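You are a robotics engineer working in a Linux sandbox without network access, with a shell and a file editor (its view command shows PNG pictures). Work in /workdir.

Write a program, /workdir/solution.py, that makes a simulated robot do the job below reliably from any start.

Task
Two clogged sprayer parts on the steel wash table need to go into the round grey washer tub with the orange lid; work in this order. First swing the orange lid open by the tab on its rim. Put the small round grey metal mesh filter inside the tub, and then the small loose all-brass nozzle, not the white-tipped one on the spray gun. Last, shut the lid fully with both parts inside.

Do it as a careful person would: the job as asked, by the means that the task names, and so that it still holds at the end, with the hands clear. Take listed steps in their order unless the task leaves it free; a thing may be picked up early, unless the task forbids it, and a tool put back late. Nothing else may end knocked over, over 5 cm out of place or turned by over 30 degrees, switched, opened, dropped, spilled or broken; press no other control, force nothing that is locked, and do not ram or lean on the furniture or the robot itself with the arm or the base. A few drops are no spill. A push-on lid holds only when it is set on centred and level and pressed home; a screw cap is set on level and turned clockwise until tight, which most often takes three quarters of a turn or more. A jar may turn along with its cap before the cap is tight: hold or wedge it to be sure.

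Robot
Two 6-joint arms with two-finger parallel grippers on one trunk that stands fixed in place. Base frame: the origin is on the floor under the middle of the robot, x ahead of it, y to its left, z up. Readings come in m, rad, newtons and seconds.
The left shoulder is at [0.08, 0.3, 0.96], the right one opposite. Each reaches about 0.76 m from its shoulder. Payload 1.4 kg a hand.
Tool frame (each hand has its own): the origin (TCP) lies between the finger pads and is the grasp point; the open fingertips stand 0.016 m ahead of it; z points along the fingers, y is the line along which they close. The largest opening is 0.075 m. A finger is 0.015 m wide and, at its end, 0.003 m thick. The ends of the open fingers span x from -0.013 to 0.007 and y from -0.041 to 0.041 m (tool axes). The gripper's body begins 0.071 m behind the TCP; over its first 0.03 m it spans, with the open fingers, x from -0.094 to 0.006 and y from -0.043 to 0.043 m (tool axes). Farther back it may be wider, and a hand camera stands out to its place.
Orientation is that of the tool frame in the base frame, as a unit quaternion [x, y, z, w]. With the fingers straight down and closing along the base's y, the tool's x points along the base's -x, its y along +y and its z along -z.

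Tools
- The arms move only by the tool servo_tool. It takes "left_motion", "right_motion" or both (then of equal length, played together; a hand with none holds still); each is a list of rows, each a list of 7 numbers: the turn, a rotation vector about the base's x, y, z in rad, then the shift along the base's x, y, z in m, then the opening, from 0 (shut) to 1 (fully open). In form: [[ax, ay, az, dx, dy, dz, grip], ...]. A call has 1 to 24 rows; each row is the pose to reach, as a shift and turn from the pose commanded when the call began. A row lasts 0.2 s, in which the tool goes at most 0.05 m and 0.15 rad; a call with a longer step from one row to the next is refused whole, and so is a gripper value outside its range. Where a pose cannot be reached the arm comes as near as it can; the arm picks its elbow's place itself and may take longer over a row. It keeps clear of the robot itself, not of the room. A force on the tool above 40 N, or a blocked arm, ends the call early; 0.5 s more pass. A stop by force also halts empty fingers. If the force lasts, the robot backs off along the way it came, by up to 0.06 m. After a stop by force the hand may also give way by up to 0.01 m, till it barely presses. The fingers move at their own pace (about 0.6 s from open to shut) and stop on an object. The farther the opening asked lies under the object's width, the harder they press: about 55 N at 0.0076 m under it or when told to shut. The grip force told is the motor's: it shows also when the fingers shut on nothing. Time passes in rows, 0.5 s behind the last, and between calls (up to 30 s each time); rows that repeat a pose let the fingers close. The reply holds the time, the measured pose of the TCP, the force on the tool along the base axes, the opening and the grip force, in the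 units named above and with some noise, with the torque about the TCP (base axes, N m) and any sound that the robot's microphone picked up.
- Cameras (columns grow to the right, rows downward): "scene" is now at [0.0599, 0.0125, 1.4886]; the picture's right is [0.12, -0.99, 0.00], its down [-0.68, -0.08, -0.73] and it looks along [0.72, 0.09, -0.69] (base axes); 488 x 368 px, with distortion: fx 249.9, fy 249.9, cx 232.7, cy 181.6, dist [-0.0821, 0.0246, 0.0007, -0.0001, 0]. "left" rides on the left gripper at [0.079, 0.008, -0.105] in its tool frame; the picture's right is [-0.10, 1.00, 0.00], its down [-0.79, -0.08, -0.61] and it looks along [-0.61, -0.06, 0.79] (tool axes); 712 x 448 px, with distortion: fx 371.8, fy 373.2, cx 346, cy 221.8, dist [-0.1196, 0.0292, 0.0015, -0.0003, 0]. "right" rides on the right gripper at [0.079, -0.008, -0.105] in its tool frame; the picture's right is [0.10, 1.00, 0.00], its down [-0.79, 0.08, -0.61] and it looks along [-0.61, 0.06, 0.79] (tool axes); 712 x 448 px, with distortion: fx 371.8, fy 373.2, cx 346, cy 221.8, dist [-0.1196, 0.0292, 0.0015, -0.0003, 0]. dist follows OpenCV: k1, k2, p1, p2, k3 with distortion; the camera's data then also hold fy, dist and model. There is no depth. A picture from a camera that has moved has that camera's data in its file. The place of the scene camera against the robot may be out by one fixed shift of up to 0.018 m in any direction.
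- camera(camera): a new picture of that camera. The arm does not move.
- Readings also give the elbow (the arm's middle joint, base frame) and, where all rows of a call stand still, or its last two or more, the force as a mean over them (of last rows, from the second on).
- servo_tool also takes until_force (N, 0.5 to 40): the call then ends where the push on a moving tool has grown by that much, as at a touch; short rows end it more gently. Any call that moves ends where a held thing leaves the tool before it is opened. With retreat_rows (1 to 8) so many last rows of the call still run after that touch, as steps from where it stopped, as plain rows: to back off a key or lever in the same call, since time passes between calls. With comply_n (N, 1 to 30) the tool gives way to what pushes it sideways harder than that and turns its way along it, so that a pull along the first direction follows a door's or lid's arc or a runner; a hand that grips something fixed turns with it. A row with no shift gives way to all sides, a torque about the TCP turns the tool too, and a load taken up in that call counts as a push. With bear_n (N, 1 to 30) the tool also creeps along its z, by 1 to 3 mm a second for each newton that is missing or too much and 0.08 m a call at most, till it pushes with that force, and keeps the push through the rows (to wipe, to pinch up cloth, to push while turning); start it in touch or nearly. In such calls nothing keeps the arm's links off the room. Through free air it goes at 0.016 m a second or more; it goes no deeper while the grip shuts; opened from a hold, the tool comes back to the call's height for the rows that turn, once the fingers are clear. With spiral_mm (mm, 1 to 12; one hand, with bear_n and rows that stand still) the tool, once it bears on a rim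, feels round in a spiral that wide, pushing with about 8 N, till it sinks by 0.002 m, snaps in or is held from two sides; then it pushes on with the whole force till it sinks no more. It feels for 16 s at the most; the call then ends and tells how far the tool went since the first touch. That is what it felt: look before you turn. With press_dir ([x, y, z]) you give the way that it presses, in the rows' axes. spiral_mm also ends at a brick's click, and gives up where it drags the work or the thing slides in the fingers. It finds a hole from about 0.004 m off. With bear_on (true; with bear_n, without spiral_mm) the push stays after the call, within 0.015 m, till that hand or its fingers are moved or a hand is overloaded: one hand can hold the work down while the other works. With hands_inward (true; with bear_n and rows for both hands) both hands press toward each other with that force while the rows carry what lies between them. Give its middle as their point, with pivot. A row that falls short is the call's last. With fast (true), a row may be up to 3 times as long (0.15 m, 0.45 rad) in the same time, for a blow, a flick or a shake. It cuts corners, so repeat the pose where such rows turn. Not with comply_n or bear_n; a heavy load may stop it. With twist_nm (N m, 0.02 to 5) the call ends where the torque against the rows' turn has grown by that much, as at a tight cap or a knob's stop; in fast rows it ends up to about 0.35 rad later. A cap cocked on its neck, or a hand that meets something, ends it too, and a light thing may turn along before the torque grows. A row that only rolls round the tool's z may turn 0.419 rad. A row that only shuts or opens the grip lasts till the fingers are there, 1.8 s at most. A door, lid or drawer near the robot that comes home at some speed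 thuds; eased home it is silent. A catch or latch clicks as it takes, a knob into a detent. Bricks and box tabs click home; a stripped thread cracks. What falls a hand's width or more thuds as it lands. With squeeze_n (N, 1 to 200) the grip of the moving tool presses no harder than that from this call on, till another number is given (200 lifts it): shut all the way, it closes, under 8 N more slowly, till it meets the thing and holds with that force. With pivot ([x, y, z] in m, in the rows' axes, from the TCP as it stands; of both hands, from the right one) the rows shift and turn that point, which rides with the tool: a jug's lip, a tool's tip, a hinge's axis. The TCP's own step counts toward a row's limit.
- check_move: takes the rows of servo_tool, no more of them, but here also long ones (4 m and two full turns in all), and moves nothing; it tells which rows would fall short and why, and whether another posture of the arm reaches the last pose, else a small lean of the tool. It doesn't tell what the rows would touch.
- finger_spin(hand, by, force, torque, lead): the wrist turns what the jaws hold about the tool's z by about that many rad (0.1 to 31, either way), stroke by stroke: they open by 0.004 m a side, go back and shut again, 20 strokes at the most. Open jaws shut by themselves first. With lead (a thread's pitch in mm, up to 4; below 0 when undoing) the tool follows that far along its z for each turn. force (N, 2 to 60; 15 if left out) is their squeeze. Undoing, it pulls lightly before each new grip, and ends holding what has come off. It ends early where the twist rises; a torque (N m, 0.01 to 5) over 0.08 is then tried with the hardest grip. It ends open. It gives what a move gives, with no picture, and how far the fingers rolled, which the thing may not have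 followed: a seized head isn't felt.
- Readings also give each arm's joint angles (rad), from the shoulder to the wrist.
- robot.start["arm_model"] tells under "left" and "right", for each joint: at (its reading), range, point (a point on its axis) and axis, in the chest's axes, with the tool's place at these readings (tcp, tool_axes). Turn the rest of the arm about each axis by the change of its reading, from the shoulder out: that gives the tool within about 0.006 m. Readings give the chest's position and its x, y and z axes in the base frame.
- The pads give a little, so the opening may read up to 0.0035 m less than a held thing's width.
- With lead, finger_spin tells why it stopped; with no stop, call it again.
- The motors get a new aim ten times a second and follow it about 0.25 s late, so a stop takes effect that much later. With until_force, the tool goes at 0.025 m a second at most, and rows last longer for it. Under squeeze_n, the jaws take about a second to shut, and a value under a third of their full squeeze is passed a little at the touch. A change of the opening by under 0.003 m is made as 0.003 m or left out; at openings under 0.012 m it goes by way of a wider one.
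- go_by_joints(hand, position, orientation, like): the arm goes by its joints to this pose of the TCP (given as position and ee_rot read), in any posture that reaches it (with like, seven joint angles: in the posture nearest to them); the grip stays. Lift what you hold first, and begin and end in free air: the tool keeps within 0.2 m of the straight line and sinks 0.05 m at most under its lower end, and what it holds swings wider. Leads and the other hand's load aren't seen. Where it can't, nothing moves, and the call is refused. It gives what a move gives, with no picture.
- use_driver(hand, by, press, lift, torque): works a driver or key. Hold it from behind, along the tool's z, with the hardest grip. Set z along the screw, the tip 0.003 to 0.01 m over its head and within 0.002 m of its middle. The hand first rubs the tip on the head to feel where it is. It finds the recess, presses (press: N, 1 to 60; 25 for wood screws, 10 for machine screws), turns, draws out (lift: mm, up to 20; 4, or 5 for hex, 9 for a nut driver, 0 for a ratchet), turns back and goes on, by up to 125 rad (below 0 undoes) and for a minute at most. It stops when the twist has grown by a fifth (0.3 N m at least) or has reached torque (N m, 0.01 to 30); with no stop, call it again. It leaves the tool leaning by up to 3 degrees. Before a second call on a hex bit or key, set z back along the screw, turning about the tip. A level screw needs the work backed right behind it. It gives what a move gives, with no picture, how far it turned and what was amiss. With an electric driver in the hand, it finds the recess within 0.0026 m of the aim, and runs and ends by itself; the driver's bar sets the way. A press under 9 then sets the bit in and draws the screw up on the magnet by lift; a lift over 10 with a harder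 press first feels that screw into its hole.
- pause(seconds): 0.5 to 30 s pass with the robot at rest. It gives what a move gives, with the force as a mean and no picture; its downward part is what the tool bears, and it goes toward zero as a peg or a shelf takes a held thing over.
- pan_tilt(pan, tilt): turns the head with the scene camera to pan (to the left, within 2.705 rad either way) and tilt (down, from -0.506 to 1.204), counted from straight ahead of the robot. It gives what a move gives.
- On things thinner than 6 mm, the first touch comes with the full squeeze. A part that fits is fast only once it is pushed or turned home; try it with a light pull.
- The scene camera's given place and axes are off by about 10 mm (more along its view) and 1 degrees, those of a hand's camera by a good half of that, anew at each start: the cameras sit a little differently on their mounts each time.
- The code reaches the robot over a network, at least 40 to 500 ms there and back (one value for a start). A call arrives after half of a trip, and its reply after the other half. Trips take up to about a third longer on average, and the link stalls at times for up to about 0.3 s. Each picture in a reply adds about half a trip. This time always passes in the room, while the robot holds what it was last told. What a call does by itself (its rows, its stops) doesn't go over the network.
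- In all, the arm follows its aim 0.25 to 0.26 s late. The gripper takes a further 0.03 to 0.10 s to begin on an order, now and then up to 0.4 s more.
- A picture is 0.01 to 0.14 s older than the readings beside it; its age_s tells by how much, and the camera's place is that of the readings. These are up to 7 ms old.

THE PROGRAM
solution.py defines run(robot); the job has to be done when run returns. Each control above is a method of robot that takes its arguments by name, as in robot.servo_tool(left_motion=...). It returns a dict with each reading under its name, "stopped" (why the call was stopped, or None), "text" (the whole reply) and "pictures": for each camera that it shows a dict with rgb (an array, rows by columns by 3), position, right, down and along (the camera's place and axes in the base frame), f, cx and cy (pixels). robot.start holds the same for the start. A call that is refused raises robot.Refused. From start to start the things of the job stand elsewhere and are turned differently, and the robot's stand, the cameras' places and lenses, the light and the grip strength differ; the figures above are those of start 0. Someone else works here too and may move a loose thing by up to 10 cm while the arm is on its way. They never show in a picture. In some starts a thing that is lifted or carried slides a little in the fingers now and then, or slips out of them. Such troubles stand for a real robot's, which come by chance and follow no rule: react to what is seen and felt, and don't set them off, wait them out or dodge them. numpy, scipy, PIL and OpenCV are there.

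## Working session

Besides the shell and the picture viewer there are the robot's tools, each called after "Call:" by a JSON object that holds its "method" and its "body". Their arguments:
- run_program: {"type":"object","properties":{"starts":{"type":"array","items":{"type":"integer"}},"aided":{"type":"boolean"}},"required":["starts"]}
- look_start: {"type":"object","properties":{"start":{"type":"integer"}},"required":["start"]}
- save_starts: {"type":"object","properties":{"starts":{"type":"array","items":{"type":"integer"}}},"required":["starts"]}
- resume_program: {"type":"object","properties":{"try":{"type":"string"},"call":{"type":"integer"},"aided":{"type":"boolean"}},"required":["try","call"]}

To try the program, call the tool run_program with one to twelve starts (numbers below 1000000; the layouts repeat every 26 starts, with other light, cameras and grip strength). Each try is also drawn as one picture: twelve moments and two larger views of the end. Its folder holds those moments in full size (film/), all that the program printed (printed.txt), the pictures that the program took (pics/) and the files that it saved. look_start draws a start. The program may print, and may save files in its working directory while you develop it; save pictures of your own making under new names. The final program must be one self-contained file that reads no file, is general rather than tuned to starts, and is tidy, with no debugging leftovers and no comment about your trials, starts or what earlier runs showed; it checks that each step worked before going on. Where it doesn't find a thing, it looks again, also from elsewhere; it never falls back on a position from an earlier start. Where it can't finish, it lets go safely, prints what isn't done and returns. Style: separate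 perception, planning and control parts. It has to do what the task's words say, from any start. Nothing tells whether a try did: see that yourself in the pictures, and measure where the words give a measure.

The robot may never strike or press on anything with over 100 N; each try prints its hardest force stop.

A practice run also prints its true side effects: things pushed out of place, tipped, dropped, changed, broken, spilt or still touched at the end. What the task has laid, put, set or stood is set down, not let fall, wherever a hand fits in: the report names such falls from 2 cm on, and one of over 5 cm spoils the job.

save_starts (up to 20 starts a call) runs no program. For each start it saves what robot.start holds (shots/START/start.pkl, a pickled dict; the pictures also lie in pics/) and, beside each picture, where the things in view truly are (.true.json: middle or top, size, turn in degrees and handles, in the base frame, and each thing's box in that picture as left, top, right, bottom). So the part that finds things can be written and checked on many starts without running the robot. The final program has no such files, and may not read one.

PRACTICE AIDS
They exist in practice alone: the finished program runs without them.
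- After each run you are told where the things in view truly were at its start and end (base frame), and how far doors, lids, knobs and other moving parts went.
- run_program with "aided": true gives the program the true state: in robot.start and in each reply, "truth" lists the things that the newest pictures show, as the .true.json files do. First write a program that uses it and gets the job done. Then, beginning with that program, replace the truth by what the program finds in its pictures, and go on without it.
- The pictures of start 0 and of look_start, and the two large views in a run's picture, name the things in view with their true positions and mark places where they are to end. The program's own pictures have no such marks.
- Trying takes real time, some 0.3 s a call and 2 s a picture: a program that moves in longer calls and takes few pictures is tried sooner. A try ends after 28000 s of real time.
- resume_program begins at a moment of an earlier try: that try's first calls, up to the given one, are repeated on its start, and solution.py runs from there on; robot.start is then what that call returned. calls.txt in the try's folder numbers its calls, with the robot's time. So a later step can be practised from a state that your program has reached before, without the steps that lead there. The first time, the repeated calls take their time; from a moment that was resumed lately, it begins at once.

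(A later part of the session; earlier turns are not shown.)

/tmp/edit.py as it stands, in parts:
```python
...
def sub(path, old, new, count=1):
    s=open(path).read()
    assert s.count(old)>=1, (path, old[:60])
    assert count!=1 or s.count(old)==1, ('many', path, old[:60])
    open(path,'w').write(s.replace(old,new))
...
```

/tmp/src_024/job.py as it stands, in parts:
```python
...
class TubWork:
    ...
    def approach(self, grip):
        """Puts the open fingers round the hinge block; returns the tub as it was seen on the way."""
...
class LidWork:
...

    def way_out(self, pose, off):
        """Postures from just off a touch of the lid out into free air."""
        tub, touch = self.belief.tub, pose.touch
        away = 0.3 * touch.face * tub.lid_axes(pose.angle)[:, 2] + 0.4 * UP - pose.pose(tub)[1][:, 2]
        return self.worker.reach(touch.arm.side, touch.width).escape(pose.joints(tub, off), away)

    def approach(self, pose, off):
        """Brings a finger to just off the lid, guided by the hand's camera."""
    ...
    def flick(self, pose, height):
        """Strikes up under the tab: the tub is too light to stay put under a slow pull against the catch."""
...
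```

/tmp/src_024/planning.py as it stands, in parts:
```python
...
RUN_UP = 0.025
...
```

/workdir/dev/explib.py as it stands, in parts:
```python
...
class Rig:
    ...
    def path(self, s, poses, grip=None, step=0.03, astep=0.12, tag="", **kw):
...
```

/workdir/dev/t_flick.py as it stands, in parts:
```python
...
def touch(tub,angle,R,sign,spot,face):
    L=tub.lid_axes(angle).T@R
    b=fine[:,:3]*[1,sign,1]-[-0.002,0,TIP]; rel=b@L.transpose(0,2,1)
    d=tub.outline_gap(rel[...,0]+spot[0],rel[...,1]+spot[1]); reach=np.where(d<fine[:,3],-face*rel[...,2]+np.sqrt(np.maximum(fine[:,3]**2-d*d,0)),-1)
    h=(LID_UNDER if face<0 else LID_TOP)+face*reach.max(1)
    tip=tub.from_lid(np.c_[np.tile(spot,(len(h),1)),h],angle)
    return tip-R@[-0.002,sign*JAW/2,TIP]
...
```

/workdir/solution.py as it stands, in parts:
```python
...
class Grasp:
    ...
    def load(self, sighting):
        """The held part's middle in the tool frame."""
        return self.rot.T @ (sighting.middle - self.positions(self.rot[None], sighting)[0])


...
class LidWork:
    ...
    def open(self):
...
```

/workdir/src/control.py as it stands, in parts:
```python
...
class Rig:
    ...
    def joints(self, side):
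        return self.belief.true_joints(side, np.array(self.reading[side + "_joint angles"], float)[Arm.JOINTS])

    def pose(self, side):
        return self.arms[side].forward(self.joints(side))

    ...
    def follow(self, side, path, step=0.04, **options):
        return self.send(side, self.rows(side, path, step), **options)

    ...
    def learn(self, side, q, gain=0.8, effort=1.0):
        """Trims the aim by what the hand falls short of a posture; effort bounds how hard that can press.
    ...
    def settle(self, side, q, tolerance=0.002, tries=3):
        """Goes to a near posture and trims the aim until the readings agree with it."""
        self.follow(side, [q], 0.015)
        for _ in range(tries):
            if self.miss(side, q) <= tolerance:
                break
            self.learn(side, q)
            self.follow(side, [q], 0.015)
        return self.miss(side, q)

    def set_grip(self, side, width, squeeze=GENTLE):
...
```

```bash
cd /workdir && sed -n 330,600p src/job.py
```

```text
        for a, b in zip(poses, poses[1:]):
            path = [a.toward(b, share).joints(tub) for share in (0.33, 0.67, 1.0)]
            if not self.rig.follow(side, path, 0.012):
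                break
            self.rig.learn(side, path[-1], 0.6)
        return unloaded

    def press(self, pose, forces):
        """Presses the lid home in short pushes, each a little harder, till the catch clicks."""
        rig, arm = self.rig, pose.touch.arm
        q = rig.joints(arm.side)
        nib = rig.pose(arm.side)[1] @ pose.touch.nib
        give = arm.jacobian(q).T @ np.r_[-UP, np.cross(nib, -UP)] / arm.STIFFNESS
        for force in forces:
            if rig.clicks:
                break
            down = rig.rows(arm.side, [q + force * give], 0.03)
            rig.send(arm.side, down + [down[-1]] * 2 + rig.rows(arm.side, [q], 0.04, down[-1]))

    def leave(self, pose, unloaded):
        side = pose.touch.arm.side
        self.belief.expect_angle(pose.angle, 0.12)
        self.belief.doubt(place=0.004, heading=0.03)
        self.rig.trims[side] = unloaded
        self.rig.follow(side, self.way_out(pose, 0.012), 0.012)
        self.worker.see_lid(side)
        self.worker.regroup()


class Seeker:
    """Finding one part, on the table or in the tub."""

    SURE, LIKELY = 0.5, 0.33

    def __init__(self, worker, part):
        self.worker, self.belief, self.part = worker, worker.belief, part
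        self.may_lie = False        # whether it may have toppled
        self.last_place = None
        self.finder = None          # of the newest picture
        self.views = []             # the arm, target and posture of each look so far

    def look(self, camera, cells, stances=None):
        """Sightings of the part in these cells in a new picture; the best comes first."""
        tub, angle = self.belief.tub, self.belief.angle
        self.finder = PartFinder(self.worker.snapshot(camera), self.part, self.worker.blockers(camera),
                                 2.0 if camera == "scene" else 0.55)

        def search(stances):
            found = self.finder.search(cells, stances, lambda points, eye: tub.hides(points, eye, angle),
                                       8 if camera == "scene" else 3)
            return [sighting for sighting in found if sighting.middle[0] > self.worker.edge]
        found = search(stances or self.part.stances[:1])
        if self.may_lie and not stances and not (found and found[0].score > self.SURE + 0.12):
            lying = search(self.part.stances[1:])
            if lying and not (found and found[0].score > lying[0].score - 0.04):
                found = lying
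        return found

    def sure(self, found):
        return found[0] if found and found[0].score > self.SURE else None

    def locate(self):
        """Looks with the hands' cameras where the part is likeliest to be; the head's camera gives hints."""
        tub, odds = self.belief.tub, Odds(self.belief.tub, self.worker.edge)
        likes = []
        if self.last_place is not None:
            odds.expect(self.last_place, 0.05)
        for count in range(14):
            if count == (0 if self.last_place is None else 2):
                self.worker.park_both()
                for sighting in self.look("scene", odds.cells, self.part.stances[:1]):
                    odds.favour(sighting)
            side = self.go_to_view(odds)
            if side is None:
                odds.rule_out([])
                continue
            found = self.look(side, odds.cells)
            if self.sure(found):
                self.last_place = found[0].middle
                return found[0]
            places = odds.cells + 0.01 * UP
            odds.rule_out(self.finder.shows(places) & ~tub.hides(places, self.finder.camera.place, self.belief.angle))
            if found and found[0].score > self.LIKELY and found[0].apart_from(likes, CELL):
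                likes.append(found[0])
                odds.expect(found[0].middle, CELL / 2)
        self.may_lie = True
        raise Setback("the %s wasn't found" % self.part.name)

    def go_to_view(self, odds):
        """Takes a hand to where it sees the likeliest cell, in a way not yet tried; tells which hand, if any."""
        places = odds.cells + 0.01 * UP
        target, options = places[np.argmax(odds.weights)], []
        for side, distance in itertools.product(SIDES, (0.27, 0.35)):
            unlike = [q for arm, place, q in self.views if arm == side and np.linalg.norm(place - target) < 1.5 * CELL]
            cost, q = self.worker.view_of(side, places, odds.weights, distance, unlike)
            options.append((cost + 4 * np.linalg.norm(self.worker.arms[side].points[0] - target), side, q))
        _, side, q = min(options, key=lambda option: option[0])
        if q is None:
            return None
        self.views.append((side, target, q))
        self.worker.rig.set_grip(side, JAW)
        self.worker.travel(side, q)
        return side

    def follow_up(self, side, sighting, tolerance):
        """Sees the part again from nearer, unless the tub is in the way; it must still be about where it was."""
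        found = self.look(side, cells_round(sighting.middle, 0.06, TABLE), [sighting.stance])
        if found and found[0].score > self.LIKELY and np.linalg.norm(found[0].middle - sighting.middle) < tolerance:
            return found[0]
        if self.belief.tub.screens(sighting.middle, self.finder.camera.place[None], self.belief.angle)[0]:
            return sighting
        raise Setback("the %s is not where it was" % self.part.name)


class PartWork:
    """Taking one part from the table to the tub's floor."""

    def __init__(self, worker, lid, part, taken):
        self.worker, self.rig, self.belief = worker, worker.rig, worker.belief
        self.lid, self.part, self.taken = lid, part, taken
        self.seeker = Seeker(worker, part)
        self.grasp = None           # while the part is held
        self.grasped = None         # where it was last taken from
        self.tries = []             # the place, the arm and the posture of each grasp so far

    def put(self):
        if not self.holding():
            sighting = self.seeker.locate()
            if not self.inside(sighting.middle):
                self.pick(self.get_at(sighting), sighting)
        if self.holding():
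            if self.belief.angle < self.belief.tub.wide - 0.15:
                self.lid.open()
            sighting = self.deposit()
        self.taken.append(self.belief.tub.axes.T @ (sighting.middle - self.belief.tub.middle))

    def holding(self):
        """Whether the part is still between the fingers."""
        side = self.grasp and self.grasp.arm.side
        if side and self.rig.width(side) < 0.008:
            self.seeker.last_place = self.rig.pose(side)[0]
            self.let_go(JAW)
        return self.grasp is not None

    def let_go(self, width):
        side, self.grasp = self.grasp.arm.side, None
        self.worker.loads.pop(side, None)
        self.rig.set_grip(side, width)

    def inside(self, place):
        return np.linalg.norm((place - self.belief.tub.middle)[..., :2], axis=-1) < 0.1

    def taken_places(self):
        return [self.belief.tub.middle + self.belief.tub.axes @ place for place in self.taken]

    def failures(self, sighting):
        """The arms and postures that have failed to take the part from where it is now."""
        return [(arm, q) for place, arm, q in self.tries if np.linalg.norm(place - sighting.middle) < 0.025]

    def get_at(self, sighting):
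        """Plans the grasp. For a part that stands behind the hinge, the lid is lowered and a new try is called for."""
        def plan(angle):
            return plan_transfer(self.worker.arms, self.worker.room, angle, self.part, sighting,
                                 self.seeker.finder.clutter(sighting), self.taken_places(), self.failures(sighting))
        grasp = plan(self.belief.angle)
        cost = grasp.cost if grasp else np.inf
        if cost > 3 and self.belief.angle > self.lid.HALF + 0.2:
            easier = plan(self.lid.HALF)
            if easier and easier.cost < cost - 2:
                self.lid.swing(self.lid.HALF)
                raise Setback("the lid was in the way of the %s" % self.part.name)
        if grasp is None:
            raise Setback("the %s is out of reach" % self.part.name)
        return grasp

    def pick(self, grasp, sighting):
        worker, rig = self.worker, self.rig
        side, tolerance = grasp.arm.side, 0.055 if self.failures(sighting) else 0.025
        self.tries.append((sighting.middle, grasp.arm, grasp.joints(sighting)))
        rig.set_grip(side, JAW)
        worker.travel(side, grasp.joints(sighting, grasp.HOVER))
        sighting = self.seeker.follow_up(side, sighting, tolerance)
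        rig.set_grip(side, grasp.width)
        rig.settle(side, grasp.joints(sighting, grasp.HOVER), 0.004)
        rig.settle(side, grasp.joints(sighting, grasp.NEAR))
        sighting = self.seeker.follow_up(side, sighting, tolerance / 2)
        rig.settle(side, grasp.joints(sighting, grasp.NEAR), 0.003)
        rig.settle(side, grasp.joints(sighting), 0.0015)
        rig.set_grip(side, 0.0)
        rig.set_grip(side, 0.0, squeeze=rig.FIRM)
        self.grasp, self.grasped, self.seeker.may_lie = grasp, sighting, True
        worker.loads[side] = np.r_[grasp.load(sighting), self.part.radius]
        rig.follow(side, [grasp.joints(sighting, grasp.HOVER)], 0.012)
        if not self.holding():
            raise Setback("the %s slid out of the fingers" % self.part.name)

    def put_back(self):
        """Sets a part that is still held down where it was taken from."""
        if self.holding():
            grasp, side = self.grasp, self.grasp.arm.side
            self.worker.travel(side, grasp.joints(self.grasped, grasp.HOVER))
            self.rig.settle(side, grasp.joints(self.grasped, 0.002))
            self.let_go(grasp.width)
            self.rig.follow(side, [grasp.joints(self.grasped, grasp.HOVER)], 0.012)

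    def deposit(self):
        """Sets the held part on the tub's floor, and returns a sighting of it there."""
        worker, rig, side = self.worker, self.rig, self.grasp.arm.side
        load = worker.loads[side][:3]
        deposit = plan_deposit(self.grasp.arm, worker.room, self.belief.angle, self.part, load, self.grasp.rot[2],
                               self.taken_places())
        if deposit is None:
            raise Setback("the hand doesn't fit into the tub")
        way = deposit.STEPS[::-1]
        try:
            worker.travel(side, deposit.joints(self.belief.tub, way[0]))
            worker.confirm_lid(side)
            tub = self.belief.tub
            rig.settle(side, deposit.joints(tub, way[0]), 0.003)
            for lift in way[1:]:
                worker.move(side, [deposit.joints(tub, lift)], 0.012)
                rig.learn(side, deposit.joints(tub, lift), 0.6)
            rig.settle(side, deposit.joints(tub), 0.004, 1)
        finally:
            held = self.holding()
        pos, rot = rig.pose(side)
        self.seeker.last_place = pos + rot @ load
        low = self.seeker.last_place[2] - self.part.height / 2 - TUB_FLOOR < 0.042
        if held and low:
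            self.let_go(rig.width(side) + 0.013)
        rig.follow(side, [deposit.joints(tub, lift) for lift in deposit.STEPS[1:]], 0.012)
        if self.holding():
            raise Setback("the hand didn't get down into the tub")
        rig.set_grip(side, JAW)
        found = self.seeker.look(side, cells_round(tub.middle, 0.07, TUB_FLOOR))
        sighting = self.seeker.sure(found) or self.seeker.locate()
        if not self.inside(sighting.middle):
            raise Setback("the %s lies outside the tub" % self.part.name)
        return sighting


def persist(worker, step, tries):
    """Carries out a step, and after a setback looks again and repeats it. Returns the last trouble, if it failed."""
    trouble = None
    for _ in range(tries):
        try:
            if trouble:
                worker.regroup()
            step()
            return None
        except (Setback, worker.robot.Refused, np.linalg.LinAlgError) as setback:
            trouble = str(setback)
    return trouble


def run(robot):
    worker = Worker(robot)
    lid, taken = LidWork(worker), []
    tub = TubWork(worker, lid)
    parts = [PartWork(worker, lid, part, taken) for part in (FILTER, NOZZLE)]
    steps = [("find the tub", worker.get_ready, 1), ("get at the tab", tub.present, 4), ("open the lid", lid.open, 3),
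             *(("put the %s into the tub" % work.part.name, work.put, 9) for work in parts),
             ("shut the lid", lid.shut, 3), ("leave the tub as it stood", tub.restore, 5)]
    for done, (_, step, tries) in enumerate(steps):
        trouble = persist(worker, step, tries)
        if trouble:
            for last_step in [work.put_back for work in parts] + [worker.park_both]:
                persist(worker, last_step, 2)
            print("Not done: %s (%s)." % ("; ".join(name for name, _, _ in steps[done:]), trouble))
            return
    print("Done: both parts are in the tub and the lid is shut.")
```

```bash
cd /workdir && ls; ls dev; cat dev/wrap.py; cat dev/build.sh; cat dev/edit.py; ls -d */ | head; ls tries 2>/dev/null | tail -20
```

```text
dev
pics
runs
sheet.py
shots
solution.py
src
start0
summ.py
zoom.py
base.py
body.py
build.sh
cal.py
cal2.py
check.py
chk.py
edit.py
exp1.py
exp2.py
exp3.py
exp4.py
exp5.py
exp6.py
exp7.py
explib.py
fing.py
fit0.py
fit0p.py
grid.py
intub.py
kin.py
lay.py
lidset.py
lidview.py
mont.py
ov.py
ov2.py
partset.py
rep3.py
rep4.py
replay.py
shots.py
t_bel.py
t_bias.py
t_bright.py
t_carry.py
t_col.py
t_cover.py
t_curve.py
t_dep.py
t_edge.py
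t_fail.py
t_flick.py
t_flick2.py
t_flick3.py
t_foam.py
t_follow.py
t_half.py
t_held.py
t_kin.py
t_lay.py
t_lid.py
t_looks.py
t_one.py
t_part.py
t_parts.py
t_place.py
t_seat.py
t_shove.py
t_show.py
t_shut.py
t_stroke.py
t_tr.py
t_trade.py
t_trade2.py
t_turn.py
t_turn2.py
t_why.py
trace.py
v1.py
v2.py
v3.py
v4.py
v5.py
wrap.py


import pickle, time, traceback
LOG = []
TRUE = {}
class Proxy:
    def __init__(self, robot):
        self._r = robot; self.start = robot.start; self.Refused = robot.Refused; self.n = 0; self._take(robot.start); LOG.append(dict(name="start", reply=robot.start))
    def _take(self, r):
        t = r.get("truth"); t = t["things"] if isinstance(t, dict) else t
        for x in t or []:
            o = TRUE.get(x["name"])
            if o and x["name"] in ("foam cannon mesh filter", "clogged brass nozzle", "pad washer") and np.linalg.norm(np.subtract(o["centre"], x["centre"])) > 0.015 and x["centre"][2] < 0.86:
                say("MOVED", x["name"], o["centre"], "->", x["centre"], "tilt", x.get("tilt"), "from tub %.3f" % np.linalg.norm(x["centre"][:2] - true_tub()[:2]))
        TRUE.update({x["name"]: x for x in t or []}); TRUE["fresh"] = [x["name"] for x in t or []]
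    def __getattr__(self, name):
        def call(**kw):
            r = getattr(self._r, name)(**kw); self.n += 1; self._take(r)
            LOG.append(dict(n=self.n, name=name, kw=kw, reply=r))
            extra = [l[:150] for l in r["text"].split("\n") if l.startswith(("heard", "stopped")) or "short" in l] + ([r["stopped"]] if r.get("stopped") else [])
            if extra: say("   !", extra)
            return r
        return call
def say(*a):
    LOG.append(dict(name="say", text=" ".join(str(x) for x in a)))
def true_tub():
    l = TRUE.get("pad washer lid")
    if not l: return np.zeros(4)
    a = np.array(l["axis"]); u = unit(np.cross(UP, a)); P = np.array(l["pivot"])
    return np.r_[(P + HINGE * u)[:2], math.atan2(u[1], u[0]), math.radians(l["now"])]
_observe = Belief.observe_lid
def observe(self, name, picture, blockers):
    before = (self.mean.copy(), self.spread.copy(), dict(self.mounts))
    ok = _observe(self, name, picture, blockers); t = true_tub(); d = self.mean[:4] - t
    LOG.append(dict(name="lid", cam=name, picture=picture, blockers=blockers, before=before, after=self.mean.copy(), ok=ok, true=t))
    say("   lid", name, ok, "angle %.1f+-%.1f" % (math.degrees(self.angle), math.degrees(self.spread[3, 3] ** .5)),
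        "true" if "pad washer lid" in TRUE["fresh"] else "old", np.round(t * [1, 1, 57.3, 57.3], 3), "err", np.round([d[0] * 1000, d[1] * 1000, wrap(d[2]) * 57.3], 1))
    return ok
Belief.observe_lid = observe
NAME = {FILTER: "foam cannon mesh filter", NOZZLE: "clogged brass nozzle"}
def spy(owner, name, text):
    old = owner[name] if isinstance(owner, dict) else getattr(owner, name)
    def new(*a, **k):
        t = time.process_time(); r = old(*a, **k); line = text(r, *a, **k)
        if line: say(name, line, "(%.0fs)" % (time.process_time() - t))
        return r
    if isinstance(owner, dict): owner[name] = new
    else: setattr(owner, name, new)
mm = lambda v: np.round(np.array(v) * 1000, 1)
def _look(r, self, camera, cells, stances=None, stretch=0):
    t = TRUE.get(NAME[self.part]); F = self.finder
    LOG.append(dict(name="part", cam=camera, picture=F.camera.picture, place=F.camera.place, axes=F.camera.axes, part=self.part.name, cells=cells,
                    blockers=self.worker.blockers(camera), belief=self.belief.mean.copy(), true=t, found=[(s.middle, s.stance, s.score) for s in r]))
    rank = [(k, round(s.score, 2)) for k, s in enumerate(r) if t and np.linalg.norm(s.middle - t["centre"]) < 0.03]
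    return "%s %s " % (self.part.name[0], camera) + " | ".join("%.2f%s %s" % (s.score, "" if Part.upright(s.stance) else "L", s.middle.round(3)) for s in r[:1]) + (
        " next %.2f" % r[1].score if len(r) > 1 else "") + (" err %s tilt %s" % (mm(r[0].middle - t["centre"]), t["tilt"]) if rank and rank[0][0] == 0 else " MISS %s %s" % (rank, t and t["centre"]))
spy(Seeker, "look", _look)
G = globals()
spy(G, "plan_turn", lambda r, *a: r and "%s up %s %.0f>%.0f" % (r[0].arm.side, r[0].rot[2].round(2), r[1][0].heading * 57.3, r[1][-1].heading * 57.3))
spy(G, "plan_stroke", lambda P, *a: P and "%s%d cost %.1f %.0f>%.0f" % (P[0].touch.arm.side, P[0].touch.finger, P[-1].cost, P[0].angle * 57.3, P[-1].angle * 57.3))
spy(G, "plan_transfer", lambda g, *a: g and "%s cost %.1f up %s y %s clutter %d" % (g.arm.side, g.cost, g.rot[2].round(2), g.rot[:, 1].round(2), len(a[5])))
def _dep(d, *a):
    if d and "plan_transfer" not in "".join(traceback.format_stack()): return "cost %.1f fall %.0f up %s way %s" % (d.cost, ((d.pos + d.rot @ a[4])[2] - a[3].height / 2 - TUB_FLOOR) * 1000, d.rot[2].round(2), d.way.round(2))
spy(G, "plan_deposit", _dep)
spy(LidWork, "flick", lambda r, self, pose, h: "%s cost %.1f height %.3f" % (pose.touch.arm.side, pose.cost, h))
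spy(Rig, "set_grip", lambda r, self, side, width, **k: width < 0.05 and "%s %.3f -> %.4f tip z %.4f" % (side, width, self.width(side), (self.pose(side)[0] + self.pose(side)[1] @ NIB)[2]))
spy(Rig, "settle", lambda r, *a, **k: r > 0.004 and "miss %.1f" % (r * 1000))
spy(Rig, "learn", lambda r, self, side, q, gain=0.8, effort=1.0: effort > 1 and self.miss(side, q) > 0.012 and "miss %.1f trim %s" % (self.miss(side, q) * 1000, self.trims[side].round(3)))
spy(Worker, "see_furniture", lambda r, self, p: "foamer %s edge %.3f" % (self.foamer.round(3), self.edge) + (" err %s" % mm(self.foamer - np.array(TRUE["forty degree nozzle"]["centre"][:2]) - [0.23, 0.185]) if "forty degree nozzle" in TRUE else ""))
def _setback(self, *a): Exception.__init__(self, *a); say("SETBACK", *a); print("setback:", *a)
Setback.__init__ = _setback
main = run
def run(robot):
    np.set_printoptions(suppress=True, linewidth=200)
    try:
        main(Proxy(robot))
    except Exception:
        print(traceback.format_exc()[-700:])
    finally:
        pickle.dump(LOG, open("log.pkl", "wb"))
        n = 0; lines = []
        for e in LOG:
            n = e.get("n", n)
            if e["name"] == "say": lines.append("%3d %s" % (n, e["text"]))
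        open("notes.txt", "w").write("\n".join(lines) + "\n")
_pick = PartWork.pick
def pick(self, grasp, sighting):
    _pick(self, grasp, sighting); side = self.grasp.arm.side; cam = self.worker.snapshot(side); pos, rot = self.rig.pose(side); t = TRUE.get(NAME[self.part])
    LOG.append(dict(name="held", picture=cam.picture, place=cam.place, axes=cam.axes, pos=pos, rot=rot, load=self.worker.loads[side], part=self.part.name, true=t, side=side, up=self.grasp.rot[2]))
    say("held", "err", t and mm(pos + rot @ self.worker.loads[side][:3] - t["centre"]), "tilt", t and t["tilt"])
PartWork.pick = pick
spy(Reach, "route", lambda p, self, a, b: (p is None or len(p) > 2) and "%s legs %s clear %.0f" % (self.arm.side, p and len(p) - 1, p and 1000 * np.percentile(self.clearance(densify(p)), 20) or 0))
#!/bin/bash
cd /workdir; cat src/geometry.py src/perception.py src/parts.py src/planning.py src/control.py src/job.py "$@" > solution.py; python3 -c "import solution"
import re
def sub(path, old, new, count=1):
    s=open(path).read()
    assert s.count(old)>=1, (path, old[:60])
    assert count!=1 or s.count(old)==1, ('many', path, old[:60])
    open(path,'w').write(s.replace(old,new))
def between(path, a, b, new):
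    s=open(path).read(); i=s.index(a); j=s.index(b,i); open(path,'w').write(s[:i]+new+s[j:])
dev/
pics/
runs/
shots/
src/
start0/
```

```bash
cd /workdir && ls runs | tail -5; ls runs/027_start71; sed -n 1,75p runs/027_start71/notes.txt; sed -n 50,80p runs/027_start71/calls.txt | cut -c1-200
```

```text
026_start76
026_start77
027_start60
027_start64
027_start71
calls.txt
film
film.png
log.pkl
notes.txt
pics
printed.txt
solution.py
  6    lid scene True angle -0.0+-0.1 true [ 0.581  0.038 -1.146 -0.   ] err [-9.5 -4.9 -0.1]
  6 see_furniture foamer [ 0.862 -0.004] edge 0.406 err [-7.6 -4.2] (0s)
  8    lid left True angle 0.0+-0.1 true [ 0.581  0.038 -1.146 -0.   ] err [-9.5 -6.7  0.7]
 11    lid left True angle 0.0+-0.1 true [ 0.581  0.038 -1.146 -0.   ] err [-14.2  -7.6  -0.6]
 14    lid right True angle 0.0+-0.1 true [ 0.581  0.038 -1.146 -0.   ] err [-7.8 -2.7 -0.1]
 16    lid right True angle 0.0+-0.1 true [ 0.581  0.038 -1.146 -0.   ] err [-1.8  3.   0.1]
 16 see_furniture foamer [0.872 0.004] edge 0.414 err [2.  4.5] (0s)
 16 plan_turn left up [-0.84  0.   -0.54] -1>-79 (0s)
 20    lid left True angle 0.0+-0.1 true [ 0.581  0.038 -1.146 -0.   ] err [-1.3  2.4 -0. ]
 26 set_grip left 0.000 -> 0.0599 tip z 0.8951 (0s)
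 41    lid scene True angle 0.0+-0.1 true [  0.559   0.047 -75.001  -0.   ] err [-1.   2.6 -0.3]
 43    lid scene True angle 0.1+-0.7 true [  0.559   0.047 -75.001  -0.   ] err [-1.1  2.8 -0.3]
 46    lid right True angle 0.6+-0.4 true [  0.559   0.047 -75.001  -0.   ] err [-0.1  6.1  0.1]
 50    lid right True angle 0.8+-0.4 true [  0.559   0.047 -75.001  -0.   ] err [-0.6  5.4 -0.1]
 56    lid scene True angle 0.2+-0.8 true [  0.559   0.046 -75.001  -0.   ] err [-0.   5.   0.2]
 57    lid right True angle 0.9+-0.4 true [  0.559   0.046 -75.001  -0.   ] err [-0.7  5.7 -0.1]
 57 flick right cost 0.2 height 0.075 (0s)
 62    lid scene True angle 1.3+-0.9 true [  0.566   0.047 -71.933  -0.   ] err [-2.2  5.5 -2. ]
 63    lid right True angle 0.4+-0.4 true [  0.566   0.047 -71.933  -0.   ] err [-0.6  4.7 -1.1]
 63 flick right cost 0.2 height 0.095 (1s)
 67 settle miss 39.9 (0s)
 70    lid scene True angle 0.8+-0.8 true [  0.567   0.047 -70.661  -0.   ] err [-0.7  5.2 -0.6]
 71    lid right False angle 0.8+-0.8 true [  0.567   0.047 -70.661  -0.   ] err [-0.7  5.2 -0.6]
 71 flick right cost 0.2 height 0.115 (1s)
 75 settle miss 11.9 (0s)
 78    lid scene True angle 10.3+-0.9 true [  0.567   0.047 -70.661  10.101] err [-0.4  5.2  0.7]
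 79    lid right False angle 10.3+-0.9 true [  0.567   0.047 -70.661  10.101] err [-0.4  5.2  0.7]
 79 flick right cost 0.2 height 0.135 (0s)
 79 plan_stroke right-1 cost 2.3 10>91 (3s)
 83    lid right False angle 10.3+-0.9 true [  0.567   0.047 -70.661   9.501] err [-0.4  5.2  0.7]
 84    lid scene True angle 10.0+-0.7 true [  0.567   0.047 -70.661   9.501] err [-0.4  5.   0.6]
 88    lid right False angle 10.0+-0.7 true [  0.567   0.047 -70.661   9.501] err [-0.4  5.   0.6]
 89    lid scene True angle 9.8+-0.6 true [  0.567   0.047 -70.661   9.501] err [-0.2  5.   0.8]
104    lid right True angle 90.0+-0.7 true [  0.567   0.047 -70.661  91.207] err [1.7 1.  3.7]
106    lid scene True angle 90.8+-0.5 true [  0.567   0.047 -70.661  91.207] err [0.  8.7 2.2]
107 look m scene 0.49 [ 0.667 -0.261  0.808] next 0.48 MISS [(1, np.float64(0.48))] [0.584, -0.171, 0.808] (1s)
110 look m right 0.71 [ 0.586 -0.165  0.81 ] next 0.18 err [2.1 5.8 2.1] tilt 0 (1s)
110 plan_transfer right cost 0.0 up [-0.41 -0.   -0.91] y [-0.28  0.96 -0.  ] clutter 52 (2s)
113 look m right 0.73 [ 0.585 -0.166  0.812] next 0.15 err [1.4 5.5 4.4] tilt 0 (1s)
120 look m right 0.71 [ 0.588 -0.165  0.811] next 0.21 err [3.6 5.9 2.6] tilt 0 (1s)
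126 set_grip right 0.000 -> 0.0305 tip z 0.8052 (0s)
127 set_grip right 0.000 -> 0.0302 tip z 0.8052 (0s)
129 held err [ 2.5  6.  -0.2] tilt 2
130 route right legs 2 clear 30 (0s)
132    lid right None angle 90.8+-0.5 true [  0.567   0.047 -70.661  91.207] err [0.  8.7 2.2]
133    lid scene True angle 90.8+-0.4 true [  0.567   0.047 -70.661  91.207] err [0.4 8.9 2.1]
137 MOVED foam cannon mesh filter [0.593, -0.005, 0.874] -> [0.6, 0.0, 0.849] tilt 23 from tub 0.057
138 MOVED foam cannon mesh filter [0.6, 0.0, 0.849] -> [0.608, 0.008, 0.827] tilt 24 from tub 0.056
141 set_grip right 0.043 -> 0.0432 tip z 0.8299 (0s)
144 look m right 0.14 [ 0.59  -0.04   0.809] next 0.08 MISS [] [0.613, 0.009, 0.82] (2s)
145 route right legs 2 clear 38 (0s)
147 look m right 0.54L [0.613 0.018 0.821] next 0.28 err [-0.3  9.1  0.7] tilt 0 (3s)
149 look b scene 0.72 [0.513 0.207 0.817] next 0.57 err [-0.5  4.5  0. ] tilt 0 (1s)
152 look b left 0.77 [0.507 0.205 0.819] next 0.00 err [-6.1  3.1  2.1] tilt 0 (1s)
152 plan_transfer left cost 5.2 up [-0.63 -0.17 -0.75] y [ 0.94  0.31 -0.17] clutter 301 (2s)
152 plan_transfer left cost 3.9 up [-0.59 -0.   -0.81] y [ 0.93  0.38 -0.  ] clutter 301 (2s)
153 route left legs 2 clear 33 (1s)
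156 look b left 0.71 [0.508 0.21  0.818] next 0.29 err [-4.8  8.3  0.9] tilt 0 (1s)
161 look b left 0.73 [0.507 0.209 0.816] next 0.48 err [-5.8  7.5 -0.8] tilt 0 (1s)
167 set_grip left 0.000 -> 0.0146 tip z 0.8201 (0s)
168 set_grip left 0.000 -> 0.0143 tip z 0.8201 (0s)
170 held err [-4.7  9.1 -3.1] tilt 12
170 route left legs 4 clear 40 (1s)
173    lid left True angle 91.1+-0.4 true [  0.567   0.047 -70.661  91.207] err [1.9 8.1 1.5]
177 MOVED clogged brass nozzle [0.543, 0.011, 0.88] -> [0.555, 0.017, 0.859] tilt 9 from tub 0.032
178 MOVED clogged brass nozzle [0.555, 0.017, 0.859] -> [0.562, 0.023, 0.836] tilt 10 from tub 0.024
181 set_grip left 0.027 -> 0.0273 tip z 0.8405 (0s)
184 look b left -0.00 [ 0.466 -0.009  0.826] next -0.00 MISS [] [0.562, 0.02, 0.829] (3s)
188 look b left 0.71 [0.561 0.024 0.839] next 0.16 err [-0.9  3.8 10.2] tilt 0 (1s)
188 plan_stroke left0 cost 1.8 91>3 (7s)
189 set_grip left 0.000 -> 0.0000 tip z 1.0075 (0s)
189 route left legs 2 clear 39 (1s)
191    lid left True angle 90.9+-0.3 true [  0.567   0.047 -70.661  91.107] err [ 1.4 10.4  1.3]
194    lid left True angle 91.0+-0.3 true [  0.567   0.047 -70.661  91.107] err [ 1.  10.2  1.1]
211    ! ['stopped in row 13 (left hand): the arm was blocked (hand on something outside); the commanded pose is now the measured one', 'stopped in row 13 (left hand): the arm was blocked (hand on something outside); the commanded pose is now the measured one']
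50 101.3 s camera
51 102.9 s servo_tool
52 104.0 s servo_tool
53 105.3 s servo_tool
54 106.5 s servo_tool
55 108.7 s servo_tool
56 109.2 s camera
57 110.1 s camera
58 111.7 s servo_tool
59 113.0 s servo_tool
60 114.1 s servo_tool
61 116.5 s servo_tool
62 117.0 s camera
63 117.8 s camera
64 119.5 s servo_tool
65 121.0 s servo_tool
66 122.6 s servo_tool
67 123.8 s servo_tool
68 125.1 s servo_tool
69 127.7 s servo_tool
70 128.2 s camera
71 129.1 s camera
72 130.9 s servo_tool
73 132.2 s servo_tool
74 133.7 s servo_tool
75 135.1 s servo_tool
76 136.2 s servo_tool
77 139.3 s servo_tool
78 139.7 s camera
79 140.6 s camera
80 146.8 s servo_tool
```

```bash
cd /workdir && grep -n "RUN_UP" -n src/*.py; sed -n '/^class Touch/,/^def plan_stroke/p' src/planning.py
```

```text
src/job.py:286:        self.approach(pose, RUN_UP)
src/job.py:315:        self.rig.settle(side, pose.joints(tub, RUN_UP))
src/job.py:318:        self.rig.follow(side, [pose.joints(tub, RUN_UP)], 0.015)
src/planning.py:237:RUN_UP = 0.025
src/planning.py:251:            rows, slacks = zip(*(arm.inverse(pos + lift * UP, rots) for lift in (0, -RUN_UP, 0.06)))
class Touch:
    """One way of touching the lid: with the +y or -y finger of an open hand (1, -1), or with a shut hand (0)."""

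    def __init__(self, arm, finger, face):
        self.arm, self.finger, self.face = arm, finger, face
        self.width = JAW if finger else 0.0
        self.nib = NIB + [0, finger * JAW / 2, 0]
        self.mirrors = [finger] if finger else [1, -1]

    def positions(self, tub, angle, rots, spots):
        """Where the TCP is when the finger just touches, with its end over these spots of the lid's plane."""
        balls = np.vstack([FINGER_END * [1, m, 1, 1] for m in self.mirrors])
        rel = (balls[:, :3] - NIB) @ (tub.lid_axes(angle).T @ rots).transpose(0, 2, 1)
        beside = tub.outline_gap(rel[..., 0] + spots[:, :1], rel[..., 1] + spots[:, 1:])
        bulge = np.sqrt(np.maximum(balls[:, 3] ** 2 - beside ** 2, 0)) - self.face * rel[..., 2]
        level = LID_TOP if self.face == TOP else LID_UNDER
        height = level + self.face * np.where(beside < balls[:, 3], bulge, 0).max(1)
        return tub.from_lid(np.c_[spots, height], angle) - rots @ self.nib

    def ramp(self, tub, angle, rots):
        """The sine of the slope at which the finger meets the lid's edge; from 0 down its end meets the face."""
        edges = unit([(x, m * y, -1) for m in self.mirrors for x in (0, -0.5) for y in (0, 0.2)])
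        return ((-self.face * tub.lid_axes(angle)[:, 2] @ rots) @ edges.T).max(1)

    def clearance(self, reach, q):
        """The room left round the arm, but for the touch itself."""
        plate, others = reach.gaps(q)
        plate[:, reach.ends[self.finger]] = 1
        return np.minimum(plate, others).min(1)


def touches(arms, face):
    return [Touch(arm, finger, face) for arm in arms.values() for finger in (1, -1, 0)]


def search(cost_of, rots, extras, scatter, scales=(1.0, 0.5, 0.25)):
    """The cheapest pair of orientation and further numbers: from the given ones, then round the best of them."""
    rng = np.random.default_rng(0)
    costs = cost_of(rots, extras)
    for scale in scales:
        best = np.argsort(costs)[:15]
        best = np.repeat(best[np.isfinite(costs[best])], 25)
        if not len(best):
            return np.inf, None, None
        noise = scale * (np.arange(len(best)) % 25 > 0)[:, None]
        rots = rots[best] @ turn(noise * rng.normal(0, 0.09, (len(best), 3)))
        extras = extras[best] + noise * rng.normal(0, scatter, extras[best].shape)
        costs = cost_of(rots, extras)
    best = np.argmin(costs)
    return costs[best], rots[best], extras[best]


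def all_pairs(rots, extras):
    extras = np.array(extras, float)
    return np.repeat(rots, len(extras), 0), np.tile(extras, (len(rots), 1))


class LidPose:
    """A touch at one spot of the lid, kept in the tub's axes so that it follows a new estimate of the tub."""

    def __init__(self, touch, tub, angle, rot, spot, cost=0.0):
        self.touch, self.angle, self.spot, self.cost = touch, angle, np.array(spot), cost
        self.rot = tub.axes.T @ rot

    def pose(self, tub, off=0.0):
        rot = tub.axes @ self.rot
        pos = self.touch.positions(tub, self.angle, rot[None], self.spot[None])[0]
        return pos + off * self.touch.face * tub.lid_axes(self.angle)[:, 2], rot

    def joints(self, tub, off=0.0):
        return self.touch.arm.inverse(*self.pose(tub, off))[0]

    def toward(self, other, share):
        rot = turn(share * rotvec_of(other.rot @ self.rot.T)) @ self.rot
        return LidPose(self.touch, Tub(0, 0, 0), self.angle + share * (other.angle - self.angle), rot,
                       self.spot + share * (other.spot - self.spot))


RUN_UP = 0.025


def plan_flick(arms, room):
    """The best pose from which a finger can strike up under the tab of the shut lid."""
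    tub, best = room.tub, None
    for touch in touches(arms, UNDER):
        if not touch.finger:
            continue
        arm, reach = touch.arm, Reach(touch.arm, room, 0.0, touch.width)

        def cost_of(rots, spots):
            costs = np.full(len(rots), np.inf)
            pos = touch.positions(tub, 0.0, rots, spots)
            rows, slacks = zip(*(arm.inverse(pos + lift * UP, rots) for lift in (0, -RUN_UP, 0.06)))
            slack = np.min(slacks, 0)
            ok = slack > 0.03
            if ok.any():
                room_left = np.minimum(*(touch.clearance(reach, q[ok]) for q in rows[:2]))
                hold = np.minimum(TAB_END - spots[ok, 0], TAB_HALF - np.abs(spots[ok, 1]))
                costs[ok] = (4 * shortfall(room_left, 0.015) + 4 * shortfall(hold, 0.016) + shortfall(slack[ok], 0.3)
                             + 2 * np.maximum(touch.ramp(tub, 0.0, rots[ok]) + 0.1, 0) ** 2
                             + 1 + touch.finger * rots[ok, 2, 1])
            return costs
        level = ORIENTATIONS[-touch.finger * ORIENTATIONS[:, 2, 1] > 0.6]
        cost, rot, spot = search(cost_of, *all_pairs(level, [(0.240, 0.0)]), 0.003)
        if np.isfinite(cost) and (best is None or cost < best.cost):
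            best = LidPose(touch, tub, 0.0, rot, spot, cost)
    return best


class BlockGrip:
    """A pinch across the hinge block, by which the tub can be turned on the table."""

    STAND_OFF = 0.04

    def __init__(self, arm, lean, mirrored):
        self.arm = arm
        self.rot = turn([0, -lean, 0]) @ np.diag([1.0, -1.0, -1.0] if mirrored else [-1.0, 1.0, -1.0])

    def pose(self, tub, off):
        rot = tub.axes @ self.rot
        return tub.middle + tub.axes @ [-0.1105, 0, 0.896] - rot @ (NIB + off * UP), rot

    def joints(self, tub, off=0.0):
        return self.arm.inverse(*self.pose(tub, off))[0]

    def lookout(self, tub):
        """The posture before the pinch, raised from the shoulder till the camera sees the lid's top."""
        (pos, rot), q = self.pose(tub, self.STAND_OFF), self.joints(tub, self.STAND_OFF)
        q[1] += max(HINGE_Z + 0.06 - (pos + rot @ LENS)[2], 0) / self.arm.jacobian(q)[2, 1]
        return q

    def cost(self, room):
        """How awkward the pinch is with the tub where the room has it."""
        rows, slacks = zip(*(self.arm.inverse(*self.pose(room.tub, off)) for off in (0.0, self.STAND_OFF)))
        if min(slacks) < 0.06:
            return np.inf
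        reach = Reach(self.arm, room, 0.0, JAW)
        gaps = np.minimum(*reach.gaps(np.array(rows)))
        gaps[:, reach.ends[0]] += 0.012
        return 4 * shortfall(gaps.min(), 0.018) + 2 * shortfall(min(slacks), 0.35) if gaps.min() > 0.005 else np.inf


def plan_turn(arms, room, goal):
    """The pinch that takes the tub well on toward a goal, and the tub's places on the way; or None."""
    ends = [np.r_[tub.middle[:2], tub.heading] for tub in (room.tub, goal)]
    tubs = [Tub(*row) for row in np.linspace(*ends, int(abs(goal.heading - room.tub.heading) / 0.14) + 3)]
    best = (np.inf, None)
    for arm, lean, mirrored in itertools.product(arms.values(), np.arange(0.4, 1.35, 0.1), (False, True)):
        grip, worst = BlockGrip(arm, lean, mirrored), 0.0
        for k, tub in enumerate(tubs):
            worst = max(worst, grip.cost(Room(tub, room.foamer)))
            if worst > best[0] or worst == np.inf:
                break
            left = len(tubs) - 1 - k
            total = worst + 0.3 * left + (left > 0)
            if k >= 2 and total < best[0]:
                best = (total, (grip, tubs[:k + 1]))
    return best[1]


# Where a finger may push the lid: the spot, how far the finger's end reaches past it, and a cost.
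HOLDS = {UNDER: [(0.235, 0, 0.010, 0.0), (0.240, 0, -0.002, 0.5)],
         TOP: [(0.232, 0, 0.014, 0.0), (0.240, 0, 0.0, 0.5), (0.195, 0, 0.0, 0.5)]}
RIM_HOLDS = [(0.185, 0.06, 0.005, 0.8), (0.185, -0.06, 0.005, 0.8),
             (0.15, 0.085, 0.005, 1.2), (0.15, -0.085, 0.005, 1.2)]


def plan_stroke(arms, room, start, goal):
```

```bash
cd /workdir && cat > dev/t_ret.py <<'EOF'
import pickle, glob, sys, numpy as np
sys.path.insert(0,'.')
import solution
np.set_printoptions(suppress=True, precision=3, linewidth=200)
import builtins
class U(pickle.Unpickler):
    def find_class(self, m, n):
        try: return super().find_class(m, n)
        except Exception: return getattr(solution, n)
for f in sorted(glob.glob('runs/02*/log.pkl'))+sorted(glob.glob('runs/01[6-9]*/log.pkl')):
    try: L=U(open(f,'rb')).load()
    except Exception as e: print(f,'ERR',e); continue
    calls=[e for e in L if 'kw' in e]
    out=[]
    for i,e in enumerate(calls):
        if e['kw'].get('fast'):
            side='left' if 'left_motion' in e['kw'] else 'right'
            p0=np.array(calls[i-1]['reply'][side+'_position']); p1=np.array(e['reply'][side+'_position']); p2=np.array(calls[i+1]['reply'][side+'_position'])
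            out.append("[h%.0f up %.0f ret %s]"%(e['kw'][side+'_motion'][0][5]*1000,(p1-p0)[2]*1000,np.round((p2-p0)*1000).astype(int)))
    print(f.split('/')[1],' '.join(out))
EOF
python3 dev/t_ret.py
```

```text
020_start19 [h75 up 45 ret [ 0  2 -1]] [h95 up 71 ret [-3 -1 -2]]
020_start24 [h75 up 59 ret [ 0 -3  1]]
020_start25 [h75 up 33 ret [0 2 4]] [h95 up 71 ret [ 2 -1  1]]
020_start27 [h75 up 28 ret [1 2 0]] [h95 up 75 ret [0 2 6]]
020_start28 [h75 up 54 ret [-1  3 -1]]
020_start29 [h75 up 27 ret [ 1 -2  0]] [h95 up 80 ret [1 0 7]]
020_start31 [h75 up 25 ret [ 1 -3 -1]] [h95 up 32 ret [ 0 -1  6]] [h115 up 51 ret [1 0 6]] [h135 up 131 ret [12 11  7]]
020_start32 [h75 up 69 ret [ 3  1 11]]
023_start19 [h75 up 47 ret [2 1 0]]
023_start33 [h75 up 58 ret [3 1 3]]
023_start35 [h75 up 52 ret [-2  3 -4]]
023_start36 [h75 up 27 ret [-1 -3 -2]] [h95 up 78 ret [1 1 2]]
023_start37 [h75 up 28 ret [-1 -2 -2]] [h95 up 80 ret [1 0 6]]
023_start38 [h75 up 27 ret [ 0 -2 -2]] [h95 up 83 ret [0 1 8]]
023_start39 [h75 up 55 ret [ 1  3 -2]]
023_start40 [h75 up 25 ret [ 1 -3 -3]] [h95 up 25 ret [ 1  1 12]] [h115 up 92 ret [ 1 -2  2]]
023_start41 [h75 up 63 ret [ 3  0 14]]
023_start42 [h75 up 60 ret [1 3 2]]
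027_start60 [h75 up 26 ret [-1  4  0]] [h95 up 72 ret [1 1 2]]
027_start64 [h75 up 30 ret [ 1 -2  6]] [h95 up 73 ret [-2  0  0]]
027_start71 [h75 up 30 ret [-1  1 -3]] [h95 up 52 ret [-3  2 44]] [h115 up -6 ret [ 14 -12 -72]] [h135 up 140 ret [ 2  0 21]]
016_start1 [h75 up 51 ret [0 2 1]]
016_start11 [h75 up 49 ret [ 1 -4 -2]]
016_start12 [h75 up 27 ret [ 0 -2 -2]] [h95 up 80 ret [-1  2  4]]
016_start13 [h75 up 59 ret [ 0  3 -2]]
016_start2 [h75 up 59 ret [ 1  4 -1]]
016_start5 [h75 up 54 ret [ 2 -2  2]]
016_start8 [h75 up 55 ret [-1  4  1]]
016_start9 [h75 up 51 ret [1 5 3]]
017_start1 [h75 up 55 ret [4 4 4]]
017_start14 [h75 up 26 ret [-1 -4 -3]] [h95 up 94 ret [ 3  1 12]]
017_start15 [h75 up 28 ret [2 2 9]] [h95 up 34 ret [-1  1 -3]] [h115 up 94 ret [-1 -1  2]]
017_start16 [h75 up 62 ret [4 4 2]]
017_start8 [h75 up 45 ret [0 5 1]]
017_start9 [h75 up 58 ret [-3  2  2]]
018_start18 [h75 up 62 ret [ 3 -1  6]]
018_start19 [h75 up 48 ret [ 0  3 -3]]
018_start20 [h75 up 28 ret [-2  0 -1]] [h95 up 81 ret [ 2 -1 10]]
018_start21 [h75 up 59 ret [ 1 -3  0]]
018_start22 [h75 up 57 ret [ 3 -3  0]]
018_start7 [h75 up 54 ret [1 3 1]]
019_start19 [h75 up 27 ret [-3  3  0]] [h95 up 87 ret [ 1 -2 14]]
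019_start23 [h75 up 55 ret [2 1 6]]
019_start24 [h75 up 57 ret [ 0 -3  1]]
019_start25 [h75 up 33 ret [ 2  1 -1]] [h95 up 77 ret [2 0 3]]
019_start30 [h75 up 28 ret [ 0 -3 -1]] [h95 up 72 ret [-1  2 -1]]
019_start34 [h75 up 46 ret [-1  4  1]]
```

```bash
cd /workdir && cat dev/replay.py | head -40; ls -la runs/027_start71/log.pkl; grep -l "resume\|/workdir" dev/exp*.py dev/v*.py | head
```

```text
"""replay(run, upto, hook): runs a solution against a run's logged replies; returns namespace + worker at call upto."""
import os,sys,pickle
os.environ['OMP_NUM_THREADS']='1'; os.environ['OPENBLAS_NUM_THREADS']='1'
import numpy as np
np.set_printoptions(suppress=True,linewidth=200,precision=4)
class Stop(BaseException): pass
class Fake:
    class Refused(Exception): pass
    def __init__(s,run,upto):
        L=pickle.load(open(f'/workdir/runs/{run}/log.pkl','rb')); s.L=L
        st=[e for e in L if e['name']=='start']
        s.start=st[0]['reply'] if st else pickle.load(open('/workdir/shots/%s/start.pkl'%run.split('start')[1],'rb'))
        s.calls=[e for e in L if 'n' in e]; s.k=0; s.upto=upto
    def __getattr__(s,name):
        def call(**kw):
            if s.k>=min(s.upto,len(s.calls)): raise Stop()
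            e=s.calls[s.k]; s.k+=1
            if e['name']!=name: print('diverged at',s.k,name,e['name']); raise Stop()
            return e['reply']
        return call
def load(run,current=False):
    ns={}
    if current: text=''.join(open(f'/workdir/src/{n}.py').read() for n in('geometry','perception','parts','planning','control','job'))
    else: text=open(f'/workdir/runs/{run}/solution.py').read().split('import pickle, time, traceback')[0]
    exec(compile(text,'sol','exec'),ns); return ns
def replay(run,upto,ns):
    box={}
    W=ns['Worker']; old=W.__init__
    def init(self,robot): box['w']=self; old(self,robot)
    W.__init__=init
    f=Fake(run,upto)
    try: ns['run'](f)
    except Stop: pass
    W.__init__=old
    return box['w'],f
-rw-r--r-- 1 agent agent 52657085 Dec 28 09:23 runs/027_start71/log.pkl
dev/v2.py
dev/v4.py
dev/v5.py
```

```bash
cd /workdir && cat > /tmp/e1.py <<'EOF'
import sys; sys.path.insert(0,'dev')
from edit import *
sub('src/job.py', '''        self.approach(pose, RUN_UP)
        for height in (0.075, 0.095, 0.115, 0.135):
            self.flick(pose, height)
''', '''        for height in (0.075, 0.095, 0.115, 0.135, 0.148):
            if not self.under_tab(pose):
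                self.approach(pose, RUN_UP)
            self.flick(pose, height)
''')
sub('src/job.py', '''    def way_out(self, pose, off):
''', '''    def under_tab(self, pose):
        """Whether the finger is ready to strike; one that slips past the tab comes back down on top of it."""
        return self.rig.miss(pose.touch.arm.side, pose.joints(self.belief.tub, RUN_UP)) < RUN_UP

    def way_out(self, pose, off):
''')
sub('src/control.py', '''        """Goes to a near posture and trims the aim until the readings agree with it."""
        self.follow(side, [q], 0.015)
        for _ in range(tries):
            if self.miss(side, q) <= tolerance:
                break
            self.learn(side, q)
            self.follow(side, [q], 0.015)
        return self.miss(side, q)
''', '''        """Goes to a near posture and trims the aim until the readings agree with it; a blocked hand isn't forced."""
        self.follow(side, [q], 0.015)
        for _ in range(tries):
            miss, trim = self.miss(side, q), self.trims[side]
            if miss <= tolerance:
                break
            self.learn(side, q)
            self.follow(side, [q], 0.015)
            if self.miss(side, q) > max(0.015, 0.8 * miss):
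                self.trims[side] = trim
                self.follow(side, [q], 0.015)
                break
        return self.miss(side, q)
''')
EOF
python3 /tmp/e1.py && grep -h "settle miss" runs/02*/notes.txt runs/01[6-9]*/notes.txt | awk '{print $4}' | sort -n | tail -30 | tr '\n' ' '; echo; grep "settle miss" runs/02*/notes.txt runs/01[6-9]*/notes.txt | awk '$5>12 || $4>12' | grep -E "miss (1[2-9]|[2-9][0-9])\." 
```

```text
4.1 4.5 4.7 4.9 5.0 5.2 5.2 5.5 5.8 6.4 7.6 8.6 10.0 10.8 11.0 11.7 11.9 11.9 13.4 14.8 14.9 15.9 16.6 18.6 24.9 39.9 
runs/027_start60/notes.txt:228 settle miss 14.8 (0s)
runs/027_start71/notes.txt: 67 settle miss 39.9 (0s)
runs/017_start8/notes.txt:249 settle miss 16.6 (0s)
runs/017_start8/notes.txt:253 settle miss 18.6 (0s)
runs/017_start8/notes.txt:257 settle miss 24.9 (0s)
runs/017_start8/notes.txt:272 settle miss 15.9 (0s)
runs/017_start8/notes.txt:276 settle miss 13.4 (0s)
runs/017_start8/notes.txt:280 settle miss 14.9 (0s)
```

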